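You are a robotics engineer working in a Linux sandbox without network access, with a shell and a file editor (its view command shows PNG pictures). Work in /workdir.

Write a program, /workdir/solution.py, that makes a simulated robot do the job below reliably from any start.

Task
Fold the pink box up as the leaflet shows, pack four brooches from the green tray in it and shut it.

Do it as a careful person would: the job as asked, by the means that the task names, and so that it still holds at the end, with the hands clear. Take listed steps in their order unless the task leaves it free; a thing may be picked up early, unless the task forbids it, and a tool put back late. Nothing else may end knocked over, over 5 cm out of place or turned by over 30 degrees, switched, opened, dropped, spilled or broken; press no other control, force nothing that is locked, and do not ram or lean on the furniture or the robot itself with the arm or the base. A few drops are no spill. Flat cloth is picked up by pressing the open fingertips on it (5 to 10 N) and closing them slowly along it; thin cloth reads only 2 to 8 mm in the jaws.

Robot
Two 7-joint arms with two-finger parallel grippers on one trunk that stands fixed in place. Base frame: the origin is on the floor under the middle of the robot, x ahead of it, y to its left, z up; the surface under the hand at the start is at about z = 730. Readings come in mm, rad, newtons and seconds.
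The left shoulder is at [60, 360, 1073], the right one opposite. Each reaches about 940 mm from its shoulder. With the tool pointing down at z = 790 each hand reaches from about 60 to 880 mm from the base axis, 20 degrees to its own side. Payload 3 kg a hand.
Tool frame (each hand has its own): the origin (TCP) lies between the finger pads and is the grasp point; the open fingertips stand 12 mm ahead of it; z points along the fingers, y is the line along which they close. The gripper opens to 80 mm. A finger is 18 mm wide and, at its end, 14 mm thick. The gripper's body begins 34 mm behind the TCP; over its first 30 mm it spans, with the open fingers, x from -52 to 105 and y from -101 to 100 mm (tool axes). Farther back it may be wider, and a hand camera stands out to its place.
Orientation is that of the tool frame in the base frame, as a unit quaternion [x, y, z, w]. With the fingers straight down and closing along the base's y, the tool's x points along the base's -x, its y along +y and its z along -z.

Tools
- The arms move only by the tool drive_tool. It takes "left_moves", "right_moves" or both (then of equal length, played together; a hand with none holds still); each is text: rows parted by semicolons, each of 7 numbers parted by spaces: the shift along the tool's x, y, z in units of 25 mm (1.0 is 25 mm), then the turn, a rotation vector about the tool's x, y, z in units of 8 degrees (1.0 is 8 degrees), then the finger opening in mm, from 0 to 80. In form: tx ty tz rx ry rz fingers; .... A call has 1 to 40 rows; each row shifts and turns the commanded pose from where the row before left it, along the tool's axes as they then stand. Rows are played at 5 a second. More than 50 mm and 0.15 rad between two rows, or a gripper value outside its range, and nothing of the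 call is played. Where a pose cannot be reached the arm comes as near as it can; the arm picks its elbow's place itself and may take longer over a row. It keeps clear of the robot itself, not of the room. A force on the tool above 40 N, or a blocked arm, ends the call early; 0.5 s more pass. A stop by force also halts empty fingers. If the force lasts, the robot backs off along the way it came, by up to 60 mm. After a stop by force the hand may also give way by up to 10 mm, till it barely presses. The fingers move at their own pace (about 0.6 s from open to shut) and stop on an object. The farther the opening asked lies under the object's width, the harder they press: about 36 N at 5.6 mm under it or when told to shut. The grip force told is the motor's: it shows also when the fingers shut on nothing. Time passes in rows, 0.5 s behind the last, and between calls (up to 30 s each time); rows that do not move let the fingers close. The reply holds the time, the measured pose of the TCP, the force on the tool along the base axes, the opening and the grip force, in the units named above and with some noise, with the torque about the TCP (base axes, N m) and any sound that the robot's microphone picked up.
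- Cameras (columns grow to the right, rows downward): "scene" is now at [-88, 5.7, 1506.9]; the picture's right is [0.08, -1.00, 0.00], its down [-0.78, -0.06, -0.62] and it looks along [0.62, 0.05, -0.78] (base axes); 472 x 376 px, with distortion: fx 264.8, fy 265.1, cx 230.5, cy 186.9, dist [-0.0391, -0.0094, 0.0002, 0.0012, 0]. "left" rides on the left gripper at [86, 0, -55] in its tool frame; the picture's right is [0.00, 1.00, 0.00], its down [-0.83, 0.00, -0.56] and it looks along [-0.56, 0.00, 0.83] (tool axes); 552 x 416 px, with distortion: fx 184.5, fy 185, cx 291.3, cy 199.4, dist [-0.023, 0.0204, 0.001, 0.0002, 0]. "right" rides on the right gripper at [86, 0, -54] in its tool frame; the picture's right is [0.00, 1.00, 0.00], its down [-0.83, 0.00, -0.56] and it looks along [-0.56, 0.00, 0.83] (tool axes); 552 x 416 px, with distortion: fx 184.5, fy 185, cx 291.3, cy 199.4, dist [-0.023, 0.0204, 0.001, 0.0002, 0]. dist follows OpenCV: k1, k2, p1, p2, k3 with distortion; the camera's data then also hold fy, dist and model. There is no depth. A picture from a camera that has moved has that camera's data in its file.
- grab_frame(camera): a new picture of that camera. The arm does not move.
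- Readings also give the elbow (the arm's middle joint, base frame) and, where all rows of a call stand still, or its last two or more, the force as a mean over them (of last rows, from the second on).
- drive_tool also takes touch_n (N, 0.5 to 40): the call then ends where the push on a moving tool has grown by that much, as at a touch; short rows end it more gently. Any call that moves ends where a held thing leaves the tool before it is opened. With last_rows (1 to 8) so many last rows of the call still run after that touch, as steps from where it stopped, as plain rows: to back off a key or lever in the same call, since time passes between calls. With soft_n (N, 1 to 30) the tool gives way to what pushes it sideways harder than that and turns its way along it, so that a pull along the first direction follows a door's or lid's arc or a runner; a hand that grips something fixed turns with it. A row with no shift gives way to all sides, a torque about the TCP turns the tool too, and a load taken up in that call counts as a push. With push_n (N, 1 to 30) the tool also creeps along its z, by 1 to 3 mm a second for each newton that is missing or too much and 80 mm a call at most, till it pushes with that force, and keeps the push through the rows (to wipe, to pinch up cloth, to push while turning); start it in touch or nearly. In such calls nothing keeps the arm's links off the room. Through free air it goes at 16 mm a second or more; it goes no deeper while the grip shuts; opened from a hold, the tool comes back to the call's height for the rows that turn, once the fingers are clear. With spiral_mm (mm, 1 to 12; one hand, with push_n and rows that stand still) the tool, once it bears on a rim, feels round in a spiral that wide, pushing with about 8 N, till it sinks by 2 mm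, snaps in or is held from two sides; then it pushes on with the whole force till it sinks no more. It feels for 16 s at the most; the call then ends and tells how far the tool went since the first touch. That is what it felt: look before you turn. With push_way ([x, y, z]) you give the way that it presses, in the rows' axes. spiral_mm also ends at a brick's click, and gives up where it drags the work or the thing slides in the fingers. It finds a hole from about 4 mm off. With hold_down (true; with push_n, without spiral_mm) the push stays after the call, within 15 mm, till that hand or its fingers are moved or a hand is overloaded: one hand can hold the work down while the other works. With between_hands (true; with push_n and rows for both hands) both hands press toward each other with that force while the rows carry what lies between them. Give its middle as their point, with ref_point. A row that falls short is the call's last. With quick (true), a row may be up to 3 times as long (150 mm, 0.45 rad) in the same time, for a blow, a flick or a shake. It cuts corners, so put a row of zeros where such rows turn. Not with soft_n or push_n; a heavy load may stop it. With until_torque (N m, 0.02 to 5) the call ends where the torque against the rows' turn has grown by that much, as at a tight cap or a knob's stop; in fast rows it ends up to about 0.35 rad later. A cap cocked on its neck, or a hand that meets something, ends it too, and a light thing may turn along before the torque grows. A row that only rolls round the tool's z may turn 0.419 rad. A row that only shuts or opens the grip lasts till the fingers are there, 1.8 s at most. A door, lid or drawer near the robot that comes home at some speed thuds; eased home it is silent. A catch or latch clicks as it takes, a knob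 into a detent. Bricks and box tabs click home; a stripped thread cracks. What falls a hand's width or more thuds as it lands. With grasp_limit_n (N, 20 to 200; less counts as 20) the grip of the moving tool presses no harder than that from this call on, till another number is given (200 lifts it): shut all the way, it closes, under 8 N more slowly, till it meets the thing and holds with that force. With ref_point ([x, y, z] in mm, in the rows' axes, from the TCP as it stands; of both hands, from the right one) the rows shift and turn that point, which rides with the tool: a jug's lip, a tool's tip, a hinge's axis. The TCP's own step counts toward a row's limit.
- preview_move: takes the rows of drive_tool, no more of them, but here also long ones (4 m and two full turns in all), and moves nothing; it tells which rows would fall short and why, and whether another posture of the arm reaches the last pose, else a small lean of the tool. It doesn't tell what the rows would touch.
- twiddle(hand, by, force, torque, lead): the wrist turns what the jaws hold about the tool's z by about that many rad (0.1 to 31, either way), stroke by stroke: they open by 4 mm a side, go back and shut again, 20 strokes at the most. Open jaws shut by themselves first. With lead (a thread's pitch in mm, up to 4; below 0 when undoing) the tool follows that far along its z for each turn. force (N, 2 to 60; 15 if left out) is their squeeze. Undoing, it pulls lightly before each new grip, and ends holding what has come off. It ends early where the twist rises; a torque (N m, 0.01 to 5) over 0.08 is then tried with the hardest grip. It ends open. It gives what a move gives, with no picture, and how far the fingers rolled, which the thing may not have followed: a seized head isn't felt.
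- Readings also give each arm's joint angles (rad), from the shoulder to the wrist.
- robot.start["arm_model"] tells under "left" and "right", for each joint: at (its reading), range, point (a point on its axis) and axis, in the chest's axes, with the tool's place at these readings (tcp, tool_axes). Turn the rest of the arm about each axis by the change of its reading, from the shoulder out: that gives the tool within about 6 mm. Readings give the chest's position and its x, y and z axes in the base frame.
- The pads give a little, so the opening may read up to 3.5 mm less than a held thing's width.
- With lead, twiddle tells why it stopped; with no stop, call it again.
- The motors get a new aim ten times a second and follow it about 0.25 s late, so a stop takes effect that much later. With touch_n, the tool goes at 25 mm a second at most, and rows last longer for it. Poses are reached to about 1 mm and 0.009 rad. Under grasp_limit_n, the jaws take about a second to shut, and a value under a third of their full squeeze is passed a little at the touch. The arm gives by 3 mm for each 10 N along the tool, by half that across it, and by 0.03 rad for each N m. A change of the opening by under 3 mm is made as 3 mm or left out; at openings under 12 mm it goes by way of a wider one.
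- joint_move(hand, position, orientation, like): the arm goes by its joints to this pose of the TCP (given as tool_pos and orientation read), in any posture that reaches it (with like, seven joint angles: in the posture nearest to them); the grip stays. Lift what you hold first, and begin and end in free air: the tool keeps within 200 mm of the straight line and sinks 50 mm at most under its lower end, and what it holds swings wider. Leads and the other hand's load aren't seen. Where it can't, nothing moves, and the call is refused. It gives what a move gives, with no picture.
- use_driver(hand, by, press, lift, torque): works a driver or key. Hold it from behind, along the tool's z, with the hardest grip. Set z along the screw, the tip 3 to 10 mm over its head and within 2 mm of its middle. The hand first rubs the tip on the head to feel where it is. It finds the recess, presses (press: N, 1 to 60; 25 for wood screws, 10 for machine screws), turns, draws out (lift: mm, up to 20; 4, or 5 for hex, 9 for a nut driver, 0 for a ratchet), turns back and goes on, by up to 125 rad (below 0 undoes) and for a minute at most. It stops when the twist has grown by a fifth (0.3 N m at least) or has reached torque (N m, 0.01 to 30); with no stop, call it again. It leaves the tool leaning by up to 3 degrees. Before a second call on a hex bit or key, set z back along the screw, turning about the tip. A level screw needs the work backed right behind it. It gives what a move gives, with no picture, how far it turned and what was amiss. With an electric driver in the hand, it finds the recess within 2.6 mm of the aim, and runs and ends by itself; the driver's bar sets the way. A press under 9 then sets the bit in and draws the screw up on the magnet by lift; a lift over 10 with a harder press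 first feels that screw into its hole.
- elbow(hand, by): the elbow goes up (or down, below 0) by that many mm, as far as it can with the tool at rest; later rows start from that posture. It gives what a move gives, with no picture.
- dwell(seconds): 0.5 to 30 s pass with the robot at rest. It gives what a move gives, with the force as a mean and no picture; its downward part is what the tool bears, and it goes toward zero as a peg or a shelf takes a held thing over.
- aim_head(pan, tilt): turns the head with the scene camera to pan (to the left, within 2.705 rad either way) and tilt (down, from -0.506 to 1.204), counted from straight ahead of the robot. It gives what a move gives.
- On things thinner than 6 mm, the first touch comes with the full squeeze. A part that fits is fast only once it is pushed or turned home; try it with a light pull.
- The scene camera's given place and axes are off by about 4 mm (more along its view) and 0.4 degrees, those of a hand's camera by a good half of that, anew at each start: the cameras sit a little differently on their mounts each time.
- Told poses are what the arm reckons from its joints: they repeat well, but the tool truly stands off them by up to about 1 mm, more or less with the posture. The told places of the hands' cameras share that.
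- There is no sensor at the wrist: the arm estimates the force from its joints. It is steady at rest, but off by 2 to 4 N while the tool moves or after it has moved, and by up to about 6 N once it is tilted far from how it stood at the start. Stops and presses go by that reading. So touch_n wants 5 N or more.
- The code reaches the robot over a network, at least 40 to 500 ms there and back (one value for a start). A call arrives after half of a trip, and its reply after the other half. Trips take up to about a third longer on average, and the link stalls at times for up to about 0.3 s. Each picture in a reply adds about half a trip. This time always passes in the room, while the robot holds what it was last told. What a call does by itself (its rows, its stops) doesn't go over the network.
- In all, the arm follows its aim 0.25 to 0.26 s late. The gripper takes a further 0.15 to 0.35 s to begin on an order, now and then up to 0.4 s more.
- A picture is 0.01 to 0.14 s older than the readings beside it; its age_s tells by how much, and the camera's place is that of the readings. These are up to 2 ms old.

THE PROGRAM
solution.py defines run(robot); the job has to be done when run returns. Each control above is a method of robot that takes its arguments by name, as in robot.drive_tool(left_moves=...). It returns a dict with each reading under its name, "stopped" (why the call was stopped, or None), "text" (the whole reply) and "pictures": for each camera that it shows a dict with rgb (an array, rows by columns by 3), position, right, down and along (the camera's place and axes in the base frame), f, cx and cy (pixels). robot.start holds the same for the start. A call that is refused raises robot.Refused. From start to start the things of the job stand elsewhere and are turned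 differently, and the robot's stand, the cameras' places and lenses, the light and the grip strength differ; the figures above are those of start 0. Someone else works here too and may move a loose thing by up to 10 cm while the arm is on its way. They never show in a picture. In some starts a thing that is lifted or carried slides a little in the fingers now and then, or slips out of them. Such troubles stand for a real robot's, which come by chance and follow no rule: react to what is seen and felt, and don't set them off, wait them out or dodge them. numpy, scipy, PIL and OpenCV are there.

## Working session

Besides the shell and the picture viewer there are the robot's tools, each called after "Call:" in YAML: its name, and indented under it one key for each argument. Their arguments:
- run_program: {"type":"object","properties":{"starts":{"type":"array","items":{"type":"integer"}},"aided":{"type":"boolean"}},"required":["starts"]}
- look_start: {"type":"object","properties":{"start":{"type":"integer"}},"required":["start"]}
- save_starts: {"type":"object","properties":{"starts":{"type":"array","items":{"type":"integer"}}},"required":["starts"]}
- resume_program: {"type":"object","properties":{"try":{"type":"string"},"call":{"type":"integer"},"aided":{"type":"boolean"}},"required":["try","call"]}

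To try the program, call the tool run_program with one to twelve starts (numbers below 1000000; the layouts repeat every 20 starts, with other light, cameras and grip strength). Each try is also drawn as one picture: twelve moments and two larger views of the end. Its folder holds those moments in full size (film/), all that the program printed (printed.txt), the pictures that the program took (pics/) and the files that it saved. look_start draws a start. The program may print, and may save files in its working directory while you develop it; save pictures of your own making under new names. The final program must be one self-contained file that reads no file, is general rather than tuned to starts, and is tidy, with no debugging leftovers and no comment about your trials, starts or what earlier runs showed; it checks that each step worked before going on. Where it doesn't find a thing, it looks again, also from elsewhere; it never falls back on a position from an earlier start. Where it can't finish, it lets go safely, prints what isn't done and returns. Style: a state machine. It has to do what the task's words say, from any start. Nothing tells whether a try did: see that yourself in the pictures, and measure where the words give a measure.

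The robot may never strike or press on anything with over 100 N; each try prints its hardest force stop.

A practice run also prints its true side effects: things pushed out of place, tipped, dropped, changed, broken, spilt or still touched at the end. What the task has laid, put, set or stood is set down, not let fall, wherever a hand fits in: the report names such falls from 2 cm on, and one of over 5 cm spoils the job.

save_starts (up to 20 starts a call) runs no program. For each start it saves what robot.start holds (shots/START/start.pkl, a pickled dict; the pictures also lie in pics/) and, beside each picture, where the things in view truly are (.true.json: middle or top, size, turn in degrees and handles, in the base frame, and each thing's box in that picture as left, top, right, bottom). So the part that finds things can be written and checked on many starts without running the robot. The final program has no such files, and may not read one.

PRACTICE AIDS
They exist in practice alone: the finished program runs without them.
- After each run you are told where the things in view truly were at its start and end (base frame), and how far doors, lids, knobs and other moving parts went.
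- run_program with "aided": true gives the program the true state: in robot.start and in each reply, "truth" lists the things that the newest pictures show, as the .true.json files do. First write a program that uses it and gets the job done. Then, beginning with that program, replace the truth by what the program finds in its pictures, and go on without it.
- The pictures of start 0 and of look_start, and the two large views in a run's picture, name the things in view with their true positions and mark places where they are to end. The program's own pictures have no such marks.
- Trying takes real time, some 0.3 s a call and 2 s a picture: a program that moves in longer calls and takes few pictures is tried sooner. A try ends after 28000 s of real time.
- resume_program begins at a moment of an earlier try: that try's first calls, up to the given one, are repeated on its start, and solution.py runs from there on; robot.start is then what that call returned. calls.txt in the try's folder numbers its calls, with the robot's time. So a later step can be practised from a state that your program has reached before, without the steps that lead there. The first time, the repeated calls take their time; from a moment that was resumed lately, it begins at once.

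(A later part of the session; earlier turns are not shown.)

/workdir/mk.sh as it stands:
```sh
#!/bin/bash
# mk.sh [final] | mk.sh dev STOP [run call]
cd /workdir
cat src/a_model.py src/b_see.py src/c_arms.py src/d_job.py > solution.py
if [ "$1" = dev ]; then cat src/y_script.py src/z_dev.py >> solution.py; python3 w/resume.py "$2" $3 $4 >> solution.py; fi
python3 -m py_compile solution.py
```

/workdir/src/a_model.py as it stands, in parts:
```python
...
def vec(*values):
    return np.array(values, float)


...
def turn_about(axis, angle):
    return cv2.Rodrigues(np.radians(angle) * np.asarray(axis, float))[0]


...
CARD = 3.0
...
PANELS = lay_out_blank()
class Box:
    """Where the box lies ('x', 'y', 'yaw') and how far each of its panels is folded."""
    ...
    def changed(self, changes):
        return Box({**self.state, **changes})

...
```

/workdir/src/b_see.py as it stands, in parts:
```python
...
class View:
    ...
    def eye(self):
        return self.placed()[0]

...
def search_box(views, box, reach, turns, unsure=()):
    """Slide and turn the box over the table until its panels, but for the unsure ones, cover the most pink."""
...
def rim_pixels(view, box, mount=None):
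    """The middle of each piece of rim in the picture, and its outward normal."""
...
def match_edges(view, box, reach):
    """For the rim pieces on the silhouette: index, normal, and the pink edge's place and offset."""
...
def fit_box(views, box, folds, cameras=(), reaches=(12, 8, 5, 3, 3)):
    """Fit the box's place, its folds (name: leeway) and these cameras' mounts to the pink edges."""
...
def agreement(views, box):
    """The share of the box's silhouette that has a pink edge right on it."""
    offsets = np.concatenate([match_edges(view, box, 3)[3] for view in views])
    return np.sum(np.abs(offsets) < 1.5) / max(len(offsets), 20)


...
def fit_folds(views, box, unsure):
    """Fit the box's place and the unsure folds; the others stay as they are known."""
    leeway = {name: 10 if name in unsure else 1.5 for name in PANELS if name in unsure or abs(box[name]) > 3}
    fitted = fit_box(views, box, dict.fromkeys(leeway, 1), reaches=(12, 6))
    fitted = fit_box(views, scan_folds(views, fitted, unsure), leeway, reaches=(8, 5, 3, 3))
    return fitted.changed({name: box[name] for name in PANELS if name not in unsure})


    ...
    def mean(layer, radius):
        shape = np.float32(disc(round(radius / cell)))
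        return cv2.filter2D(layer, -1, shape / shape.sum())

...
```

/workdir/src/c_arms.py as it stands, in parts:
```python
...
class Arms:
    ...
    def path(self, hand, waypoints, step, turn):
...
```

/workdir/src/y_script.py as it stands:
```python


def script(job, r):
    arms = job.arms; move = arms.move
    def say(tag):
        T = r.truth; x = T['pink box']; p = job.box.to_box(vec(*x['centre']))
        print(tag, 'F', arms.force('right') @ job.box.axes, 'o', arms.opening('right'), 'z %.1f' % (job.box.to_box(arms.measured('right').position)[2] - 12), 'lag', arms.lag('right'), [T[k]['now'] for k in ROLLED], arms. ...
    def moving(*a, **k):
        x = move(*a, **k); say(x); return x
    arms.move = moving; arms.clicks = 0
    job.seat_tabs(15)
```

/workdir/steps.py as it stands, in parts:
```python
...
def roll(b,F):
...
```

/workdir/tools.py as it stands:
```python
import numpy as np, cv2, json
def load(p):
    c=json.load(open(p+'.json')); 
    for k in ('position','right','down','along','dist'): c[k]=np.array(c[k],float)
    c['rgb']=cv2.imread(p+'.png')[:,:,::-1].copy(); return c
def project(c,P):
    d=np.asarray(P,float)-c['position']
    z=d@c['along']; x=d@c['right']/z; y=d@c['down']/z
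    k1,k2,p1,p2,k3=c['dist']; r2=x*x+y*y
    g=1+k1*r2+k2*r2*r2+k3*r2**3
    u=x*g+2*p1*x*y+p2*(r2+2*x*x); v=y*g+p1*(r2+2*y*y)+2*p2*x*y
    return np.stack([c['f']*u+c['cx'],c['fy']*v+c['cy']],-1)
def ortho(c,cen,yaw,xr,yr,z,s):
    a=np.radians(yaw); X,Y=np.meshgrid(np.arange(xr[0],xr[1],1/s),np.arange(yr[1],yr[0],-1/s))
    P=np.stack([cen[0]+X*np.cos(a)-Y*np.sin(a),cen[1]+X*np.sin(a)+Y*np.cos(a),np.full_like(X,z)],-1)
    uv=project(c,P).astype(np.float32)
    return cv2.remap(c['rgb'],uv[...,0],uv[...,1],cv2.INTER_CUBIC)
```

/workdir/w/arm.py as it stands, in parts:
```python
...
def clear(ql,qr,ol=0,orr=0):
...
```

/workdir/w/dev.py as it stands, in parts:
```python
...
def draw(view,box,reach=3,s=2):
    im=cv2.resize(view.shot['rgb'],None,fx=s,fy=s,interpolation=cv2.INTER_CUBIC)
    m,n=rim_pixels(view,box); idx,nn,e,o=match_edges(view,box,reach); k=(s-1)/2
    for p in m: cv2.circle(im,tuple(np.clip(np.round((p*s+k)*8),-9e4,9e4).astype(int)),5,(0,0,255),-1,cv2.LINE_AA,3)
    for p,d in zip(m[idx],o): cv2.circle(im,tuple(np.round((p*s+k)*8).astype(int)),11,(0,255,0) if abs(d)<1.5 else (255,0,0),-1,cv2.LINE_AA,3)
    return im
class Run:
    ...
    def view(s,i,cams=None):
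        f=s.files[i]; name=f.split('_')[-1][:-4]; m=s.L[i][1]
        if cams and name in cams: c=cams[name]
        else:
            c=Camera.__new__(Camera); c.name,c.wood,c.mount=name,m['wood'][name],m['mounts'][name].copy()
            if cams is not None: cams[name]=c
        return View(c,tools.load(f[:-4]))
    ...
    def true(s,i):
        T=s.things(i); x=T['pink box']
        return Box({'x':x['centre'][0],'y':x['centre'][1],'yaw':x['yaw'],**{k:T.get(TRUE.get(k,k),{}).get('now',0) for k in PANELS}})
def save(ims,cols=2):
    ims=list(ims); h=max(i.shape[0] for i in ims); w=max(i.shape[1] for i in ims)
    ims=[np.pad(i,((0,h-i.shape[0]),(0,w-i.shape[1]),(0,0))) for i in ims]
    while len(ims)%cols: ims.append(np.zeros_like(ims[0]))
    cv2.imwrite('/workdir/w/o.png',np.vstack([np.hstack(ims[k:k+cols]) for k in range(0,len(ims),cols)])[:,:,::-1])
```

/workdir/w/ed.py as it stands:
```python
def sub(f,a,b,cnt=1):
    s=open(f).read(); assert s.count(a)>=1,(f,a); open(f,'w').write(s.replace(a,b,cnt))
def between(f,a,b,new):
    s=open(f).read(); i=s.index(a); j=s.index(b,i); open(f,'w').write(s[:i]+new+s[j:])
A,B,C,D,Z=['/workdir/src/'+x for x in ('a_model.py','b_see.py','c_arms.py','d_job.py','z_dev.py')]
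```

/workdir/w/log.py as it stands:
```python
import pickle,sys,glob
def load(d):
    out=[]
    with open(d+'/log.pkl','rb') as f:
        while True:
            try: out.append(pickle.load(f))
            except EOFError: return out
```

```bash
cd /workdir/w && cat > /tmp/q.py <<'E'
import sys; sys.path.insert(0,'/workdir/w')
from dev import *
np.set_printoptions(precision=2)
R=Run('066_start31'); cams={}
views=[R.view(i,cams) for i in (3,5,7,9,11)]
cameras=[cams['left'],cams['right']]
box=search_box(views[-1:], R.box(11), 130, range(-30, 31, 3)); T=R.true(11)
print([box[k]-T[k] for k in ('x','y','yaw')])
re=(18, 12, 8, 5, 3, 3)
for n in range(1,7):
    for c in cameras: c.mount=np.zeros(6)
    b=fit_box(views,box,{},cameras,reaches=re[:n])
    print(n,np.array([b[k]-T[k] for k in ('x','y','yaw')]),cams['left'].mount,cams['right'].mount,np.array([agreement([v],b) for v in views]))
save([draw(v,b,s=2)[150:650,200:950] for v in views[:2]],2)
E
python3 /tmp/q.py
```

```text
[np.float64(-2.387863094415593), np.float64(0.5160771677530249), np.float64(0.35917872238269766)]
1 [ 0.21 -2.41  0.73] [ 3.67 -0.12  5.58  0.03  0.33  0.78] [ 1.03  4.85  1.1  -0.62  0.04  0.44] [1.   0.87 0.99 0.95 1.  ]
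2 [ 0.17 -2.41  0.74] [ 3.75 -0.06  5.54  0.01  0.35  0.8 ] [ 0.98  4.92  1.19 -0.65  0.02  0.43] [1.   0.86 0.99 0.95 1.  ]
3 [ 0.15 -2.36  0.73] [ 3.73  0.02  5.54 -0.01  0.34  0.78] [ 1.27  4.68  1.09 -0.62  0.06  0.43] [1.   0.81 0.99 0.95 0.99]
4 [ 0.09 -2.22  0.67] [ 3.61  0.13  5.51 -0.04  0.34  0.72] [ 1.78  4.04  0.88 -0.53  0.12  0.39] [1.   0.7  0.99 0.96 0.99]
5 [-0.13 -1.73  0.45] [ 3.15  0.07  5.32 -0.03  0.33  0.48] [ 2.62  2.15  0.42 -0.3   0.24  0.16] [1.   0.67 0.99 0.98 0.98]
6 [-0.28 -1.38  0.29] [ 2.93 -0.1   5.17 -0.    0.34  0.32] [ 3.08  1.34  0.16 -0.22  0.31  0.02] [1.   0.68 0.99 0.97 0.97]
```

View /workdir/w/o.png

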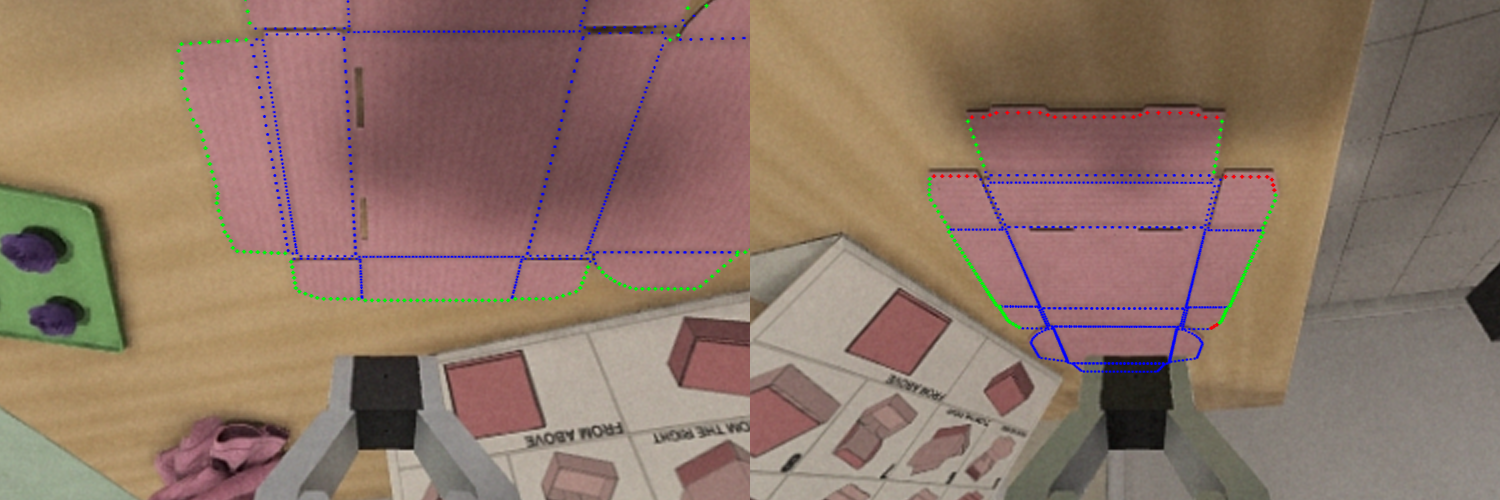

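```bash
cd /workdir/w && nproc && cat > ev.py <<'E'
import sys; sys.path.insert(0,'/workdir/w')
import os; os.environ['OMP_NUM_THREADS']='1'; os.environ['OPENBLAS_NUM_THREADS']='1'
from dev import *
cv2.setNumThreads(1)
from multiprocessing import Pool
OUT={n:(np.roll(p.rim,-1,0)-np.roll(p.rim,1,0))[:,::-1]*(1,-1)*np.sign(np.sum(p.rim[:,0]*np.roll(p.rim,-1,0)[:,1]-p.rim[:,1]*np.roll(p.rim,-1,0)[:,0])) for n,p in PANELS.items()}
def make(share):
    def faces(self, eye):
        frames, faces = {None: (self.axes, self.origin)}, []
        for name, panel in PANELS.items():
            axes, origin = frames[panel.parent]
            fold = turn_about((panel.outward[1], -panel.outward[0], 0), self[name])
            axes, origin = axes @ fold, origin + axes @ (panel.hinge - fold @ panel.hinge)
            frames[name] = axes, origin
            e = (eye - origin) @ axes
            shown = np.sum((e[:2] - panel.rim) * OUT[name], 1) > 0
            depth = np.where(shown, 1 - share, 1.0) * CARD
            if e[2] <= CARD / 2: depth = CARD - depth
            faces.append(np.c_[panel.rim, depth] @ axes.T + origin)
        return faces
    Box.faces=faces
def one(arg):
    r,share=arg
    if share is not None: make(share)
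    R=Run(r); cams={}
    g=[i for i in R.grabs if 'scene' not in R.files[i]]
    first=next(i for i in g if np.any(R.L[i][1]['mounts']['left']))
    ci=[i for i in g if i<first][-5:]
    views=[R.view(i,cams) for i in ci]; cameras=[cams['left'],cams['right']]
    for c in cameras: c.mount=np.zeros(6)
    box=search_box(views[-1:], R.box(ci[-1]), 130, range(-30, 31, 3))
    b=fit_box(views,box,{},cameras,reaches=(18, 12, 8, 5, 3, 3)); ag=min(agreement([v],b) for v in views)
    E=[]
    for i in g:
        if i>=first and i+1 in R.files and 'left' in R.files[i] and 'right' in R.files[i+1] and i+2<len(R.L):
            T=R.true(i+1); B=R.box(i+2)
            if np.linalg.norm(T.origin-B.origin)>15 or abs(B['front wall']-T['front wall'])>15: continue
            vs=[R.view(i,cams),R.view(i+1,cams)]; f=fit_folds(vs,B,[])
            E.append([f[k]-T[k] for k in ('x','y','yaw')]+[agreement(vs,f),B['front wall']>70])
    return r,share,ag,np.array(E),cams['left'].mount,cams['right'].mount
if __name__=='__main__':
    runs=[os.path.basename(d) for p in sys.argv[1].split(',') for d in sorted(glob.glob('/workdir/runs/%s*'%p))]
    shares=[eval(x) for x in sys.argv[2:]]
    with Pool(int(os.cpu_count())) as P: res=P.map(one,[(r,s) for r in runs for s in shares],1)
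    for r in runs:
        print(r,' | '.join('c%.2f x%.1f y%.1f(%.1f) a%.2f'%(ag,E[:,0].mean(),E[:,1].mean(),abs(E[:,1]).max(),E[:,3].mean()) for q,s,ag,E,_,_ in res if q==r))
    for s in shares:
        E=np.vstack([x[3] for x in res if x[1]==s]); print(s,'mean',E.mean(0).round(2).tolist(),'rms',np.sqrt((E**2).mean(0)).round(2).tolist(),'max',abs(E).max(0).round(1).tolist())
E
time python3 ev.py 066,061 0 0.5 1
```

```text
2
Still running in the background as job /tmp/bash_jobs.1000/467d8387b700 (pid 10178).
```

```bash
cat /tmp/bash_jobs.1000/467d8387b700/stdout; tail -4 /tmp/bash_jobs.1000/467d8387b700/stderr
```

```text
2
066_start23 c0.87 x0.7 y-0.6(2.3) a0.85 | c0.90 x0.8 y-0.3(2.1) a0.81 | c0.94 x0.7 y-0.3(2.0) a0.70
066_start28 c0.97 x0.1 y-1.4(3.4) a0.91 | c0.97 x-0.0 y-1.3(3.1) a0.86 | c0.94 x-0.1 y-1.1(2.7) a0.71
066_start31 c0.68 x-0.4 y-4.4(6.6) a0.76 | c0.68 x0.1 y-3.5(5.6) a0.70 | c0.86 x0.3 y-2.7(4.5) a0.63
066_start32 c0.99 x0.5 y-1.1(2.8) a0.91 | c0.99 x0.4 y-1.0(2.4) a0.86 | c0.97 x0.5 y-0.8(2.1) a0.69
066_start34 c0.95 x0.2 y-1.1(2.3) a0.91 | c0.95 x0.1 y-0.7(2.0) a0.88 | c0.94 x0.1 y-0.5(1.9) a0.71
066_start35 c0.96 x-0.4 y-1.2(2.2) a0.92 | c0.96 x-0.4 y-1.0(1.8) a0.88 | c0.96 x-0.5 y-0.7(1.5) a0.75
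066_start37 c0.88 x-0.8 y-1.9(3.3) a0.92 | c0.86 x-0.9 y-1.7(3.0) a0.87 | c0.86 x-0.9 y-1.5(2.7) a0.71
066_start38 c0.93 x0.0 y-2.0(2.8) a0.93 | c0.93 x-0.1 y-1.6(2.5) a0.89 | c0.94 x-0.1 y-1.4(2.3) a0.76
066_start39 c0.94 x-0.1 y-1.1(2.6) a0.90 | c0.94 x-0.1 y-1.0(2.5) a0.88 | c0.94 x-0.2 y-0.9(2.3) a0.75
061_start1 c0.97 x-0.5 y-0.7(2.1) a0.90 | c0.96 x-0.6 y-0.3(1.9) a0.87 | c0.96 x-0.6 y-0.1(1.7) a0.72
061_start13 c0.97 x0.1 y-1.1(2.8) a0.90 | c0.97 x0.1 y-0.8(2.5) a0.88 | c0.96 x0.1 y-0.6(2.3) a0.73
061_start2 c0.94 x-0.6 y-0.8(2.3) a0.90 | c0.94 x-0.7 y-0.6(2.1) a0.85 | c0.93 x-0.6 y-0.3(1.8) a0.71
061_start3 c0.97 x-0.7 y-1.3(2.6) a0.62 | c0.97 x-0.7 y-1.3(2.4) a0.62 | c0.96 x-0.7 y-0.9(2.3) a0.61
061_start5 c0.84 x-1.1 y-0.7(2.2) a0.90 | c0.86 x-1.1 y-0.3(1.9) a0.86 | c0.85 x-1.1 y-0.1(1.6) a0.73
061_start6 c0.95 x-0.2 y-1.1(2.4) a0.92 | c0.95 x-0.2 y-0.8(2.1) a0.91 | c0.95 x-0.2 y-0.5(1.9) a0.72
061_start8 c0.97 x-0.4 y-1.2(3.1) a0.92 | c0.95 x-0.4 y-1.0(2.9) a0.88 | c0.94 x-0.4 y-0.9(2.6) a0.70
061_start9 c0.93 x0.6 y-0.8(2.5) a0.92 | c0.92 x0.4 y-0.5(2.3) a0.88 | c0.89 x0.4 y-0.3(1.9) a0.76
0 mean [-0.2, -1.32, -0.18, 0.86, 0.47] rms [0.71, 1.97, 0.59, 0.87, 0.69] max [2.4, 6.6, 1.5, 1.0, 1.0]
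0.5 mean [-0.22, -1.07, -0.21, 0.83, 0.47] rms [0.74, 1.69, 0.59, 0.84, 0.69] max [2.5, 5.6, 1.5, 1.0, 1.0]
1 mean [-0.21, -0.8, -0.24, 0.7, 0.47] rms [0.76, 1.41, 0.59, 0.71, 0.69] max [2.6, 4.5, 1.5, 1.0, 1.0]

real	13m6.817s
user	25m37.303s
sys	0m5.227s
```

```bash
cd /workdir/w && cat > ev2.py <<'E'
from ev import *
import dev
P={}
def fit(views, box, folds, cameras=(), reaches=(12, 8, 5, 3, 3)):
    keys = ['x', 'y', 'yaw', *folds]
    spread = vec(20, 20, 5, *folds.values(), *[2, 2, 2, 0.3, 0.3, 0.3] * len(cameras))
    prior = vec(*[box[key] for key in keys], *np.zeros(6 * len(cameras)))
    def unpack(values):
        return box.changed(dict(zip(keys, values))), dict(zip(cameras, values[len(keys):].reshape(-1, 6)))
    def errors(values, matches):
        trial, mounts = unpack(values)
        return np.concatenate([np.sum(rim_pixels(view, trial, mounts.get(view.camera))[0][index] * normals, 1) - edge
                               for view, (index, normals, edge, _) in zip(views, matches)])
    values = prior.copy()
    for reach in (*reaches, None):
        fitted, mounts = unpack(values)
        for camera, mount in mounts.items(): camera.mount = mount
        if reach is None: return fitted
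        matches = [match_edges(view, fitted, reach) for view in views]
        w = np.concatenate([np.full(len(m[0]), P['wc'] if cameras else P['wr'] if v.camera.name=='right' else 1) for v, m in zip(views, matches)])
        error = errors(values, matches)
        slopes = np.stack([(errors(values + 0.01 * nudge, matches) - error) / 0.01 for nudge in np.diag(spread)], 1)
        step = np.zeros(len(values))
        for scale in (reach, reach / 2, reach / 4):
            scale = max(scale, P['fc'] if cameras else P['ft'])
            weighted = w * slopes.T / (1 + ((error + slopes @ step) / scale) ** 2) ** 2
            step = np.linalg.solve(weighted @ slopes + np.eye(len(step)), (prior - values) / spread - weighted @ error)
        values = values + step * spread
F0=Box.faces
def run1(r):
    R=Run(r); cams={}
    g=[i for i in R.grabs if 'scene' not in R.files[i]]
    first=next(i for i in g if np.any(R.L[i][1]['mounts']['left']))
    ci=[i for i in g if i<first][-5:]
    views=[R.view(i,cams) for i in ci]; cameras=[cams['left'],cams['right']]
    for c in cameras: c.mount=np.zeros(6)
    box=search_box(views[-1:], R.box(ci[-1]), 130, range(-30, 31, 3))
    pairs=[]
    for i in g:
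        if i>=first and i+1 in R.files and 'left' in R.files[i] and 'right' in R.files[i+1] and i+2<len(R.L):
            T=R.true(i+1); B=R.box(i+2)
            if np.linalg.norm(T.origin-B.origin)>15 or abs(B['front wall']-T['front wall'])>15 or B['lid']>40: continue
            pairs.append((i,T,B))
    pairs=[([R.view(i,cams),R.view(i+1,cams)],T,B) for i,T,B in pairs[1::3]]
    out=[]
    for var in VARS:
        P.clear(); P.update(dict(fc=0,ft=0,wr=1,wc=1,share=0)); P.update(var)
        Box.faces=F0
        if P['share']: make(P['share'])
        for c in cameras: c.mount=np.zeros(6)
        b=fit(views,box,{},cameras,reaches=(18, 10, 5, 4)); ag=min(agreement([v],b) for v in views)
        E=[]
        for vs,T,B in pairs:
            f=fit(vs,B,{n:1.5 for n in PANELS if abs(B[n])>3},reaches=(8,5,3))
            E.append([f[k]-T[k] for k in ('x','y','yaw')]+[agreement(vs,f)])
        out.append((ag,np.array(E)))
    return out
VARS=[eval('dict(%s)'%x) for x in sys.argv[2:]]
if __name__=='__main__':
    runs=[os.path.basename(d) for p in sys.argv[1].split(',') for d in sorted(glob.glob('/workdir/runs/%s*'%p))]
    with Pool(2) as Q: res=Q.map(run1,runs,1)
    for r,o in zip(runs,res):
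        if max(abs(E[:,1]).max() for _,E in o)>2.9: print(r,' | '.join('c%.2f y%.1f(%.1f)'%(ag,E[:,1].mean(),abs(E[:,1]).max()) for ag,E in o))
    for k,v in enumerate(VARS):
        E=np.vstack([o[k][1] for o in res]); print(v,'mean',E.mean(0).round(2).tolist(),'sd',E.std(0).round(2).tolist(),'max',abs(E).max(0).round(1).tolist(),'minc %.2f'%min(o[k][0] for o in res))
E
time python3 ev2.py 066,061 "" "fc=3" "fc=3,wr=0.2" "fc=3,ft=1.5,wr=0.2" "fc=3,wr=0.2,share=0.4" "fc=3,wr=0.2,wc=0.2" "fc=3,wr=0.03"
```

```text
066_start28 c0.96 y-1.7(3.2) | c0.97 y-1.8(3.2) | c0.97 y-1.1(2.8) | c0.97 y-1.1(2.8) | c0.97 y-0.9(2.7) | c0.96 y-0.9(2.5) | c0.97 y-1.0(2.6)
066_start31 c0.66 y-3.1(4.6) | c0.85 y-2.7(4.0) | c0.85 y-1.5(3.1) | c0.85 y-1.5(3.1) | c0.89 y-1.6(3.2) | c0.72 y-1.5(3.1) | c0.85 y-1.2(3.1)
066_start34 c0.95 y-1.3(2.2) | c0.95 y-1.3(2.1) | c0.95 y-1.6(3.4) | c0.95 y-1.6(3.4) | c0.95 y-1.3(3.3) | c0.99 y-1.7(3.4) | c0.95 y-1.7(3.7)
066_start37 c0.88 y-1.9(3.3) | c0.88 y-1.8(3.3) | c0.88 y-1.6(3.1) | c0.88 y-1.6(3.0) | c0.87 y-1.4(2.9) | c0.88 y-1.6(3.2) | c0.88 y-1.6(2.9)
066_start38 c0.94 y-2.1(2.7) | c0.94 y-2.0(2.6) | c0.94 y-1.8(2.9) | c0.94 y-1.8(2.9) | c0.95 y-1.6(2.8) | c0.92 y-2.1(3.2) | c0.94 y-1.7(3.0)
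061_start1 c0.97 y-0.9(2.1) | c0.97 y-1.0(2.2) | c0.97 y-1.2(2.9) | c0.97 y-1.2(2.8) | c0.97 y-0.9(2.8) | c0.97 y-1.1(2.8) | c0.97 y-1.2(3.1)
061_start13 c0.97 y-1.2(2.4) | c0.97 y-1.2(2.4) | c0.97 y-1.3(2.7) | c0.97 y-1.3(2.7) | c0.97 y-1.1(2.7) | c0.99 y-1.5(3.0) | c0.97 y-1.3(2.9)
061_start6 c0.96 y-1.3(2.4) | c0.97 y-1.4(2.4) | c0.97 y-1.5(3.2) | c0.97 y-1.4(3.1) | c0.96 y-1.2(3.1) | c0.98 y-1.5(3.2) | c0.97 y-1.6(3.4)
061_start8 c0.97 y-1.3(3.0) | c0.97 y-1.3(3.0) | c0.97 y-1.2(3.1) | c0.97 y-1.1(3.0) | c0.96 y-0.9(2.9) | c0.97 y-1.1(3.1) | c0.97 y-1.1(3.0)
{} mean [-0.16, -1.38, -0.16, 0.9] sd [0.67, 1.25, 0.59, 0.04] max [2.0, 4.6, 1.6, 1.0] minc 0.66
{'fc': 3} mean [-0.15, -1.4, -0.17, 0.91] sd [0.66, 1.15, 0.6, 0.04] max [2.0, 4.0, 1.6, 1.0] minc 0.85
{'fc': 3, 'wr': 0.2} mean [-0.03, -1.14, -0.13, 0.9] sd [0.8, 1.09, 0.6, 0.04] max [2.0, 3.4, 1.5, 1.0] minc 0.85
{'fc': 3, 'ft': 1.5, 'wr': 0.2} mean [-0.03, -1.13, -0.12, 0.9] sd [0.77, 1.1, 0.59, 0.04] max [2.1, 3.4, 1.5, 1.0] minc 0.85
{'fc': 3, 'wr': 0.2, 'share': 0.4} mean [-0.1, -0.92, -0.18, 0.9] sd [0.81, 1.18, 0.59, 0.04] max [2.1, 3.3, 1.5, 1.0] minc 0.86
{'fc': 3, 'wr': 0.2, 'wc': 0.2} mean [-0.2, -1.12, -0.1, 0.9] sd [0.72, 1.13, 0.48, 0.05] max [2.3, 3.4, 1.3, 1.0] minc 0.72
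{'fc': 3, 'wr': 0.03} mean [-0.02, -1.1, -0.12, 0.89] sd [0.84, 1.12, 0.6, 0.06] max [2.0, 3.7, 1.5, 1.0] minc 0.85
real	5m45.247s
user	11m6.638s
sys	0m1.578s
```

```bash
cd /workdir && cat > /tmp/e.py <<'E'
import sys; sys.path.insert(0,'/workdir/w')
from ed import *
sub(B,'''        step = np.zeros(len(values))
        for scale in (reach, reach / 2, reach / 4):
            weighted = slopes.T / (1 + ((error + slopes @ step) / scale) ** 2) ** 2
''','''        step, weight = np.zeros(len(values)), np.repeat(trust, [len(match[0]) for match in matches])
        for scale in np.maximum((reach, reach / 2, reach / 4), 3 if cameras else 0):
            weighted = weight * slopes.T / (1 + ((error + slopes @ step) / scale) ** 2) ** 2
''')
sub(B,'''    prior = vec(*[box[key] for key in keys], *np.zeros(6 * len(cameras)))
''','''    prior = vec(*[box[key] for key in keys], *np.zeros(6 * len(cameras)))
    trust = [1 if cameras or view is views[0] else 0.2 for view in views]  # the first view is the one from above
''')
E
python3 /tmp/e.py && ./mk.sh dev '' && python3 w/fake.py 5 2>&1 | tail -3
```

```text
  at call 214
The box is folded, packed and shut.
press_tabs*3 fold_wing1*2
```

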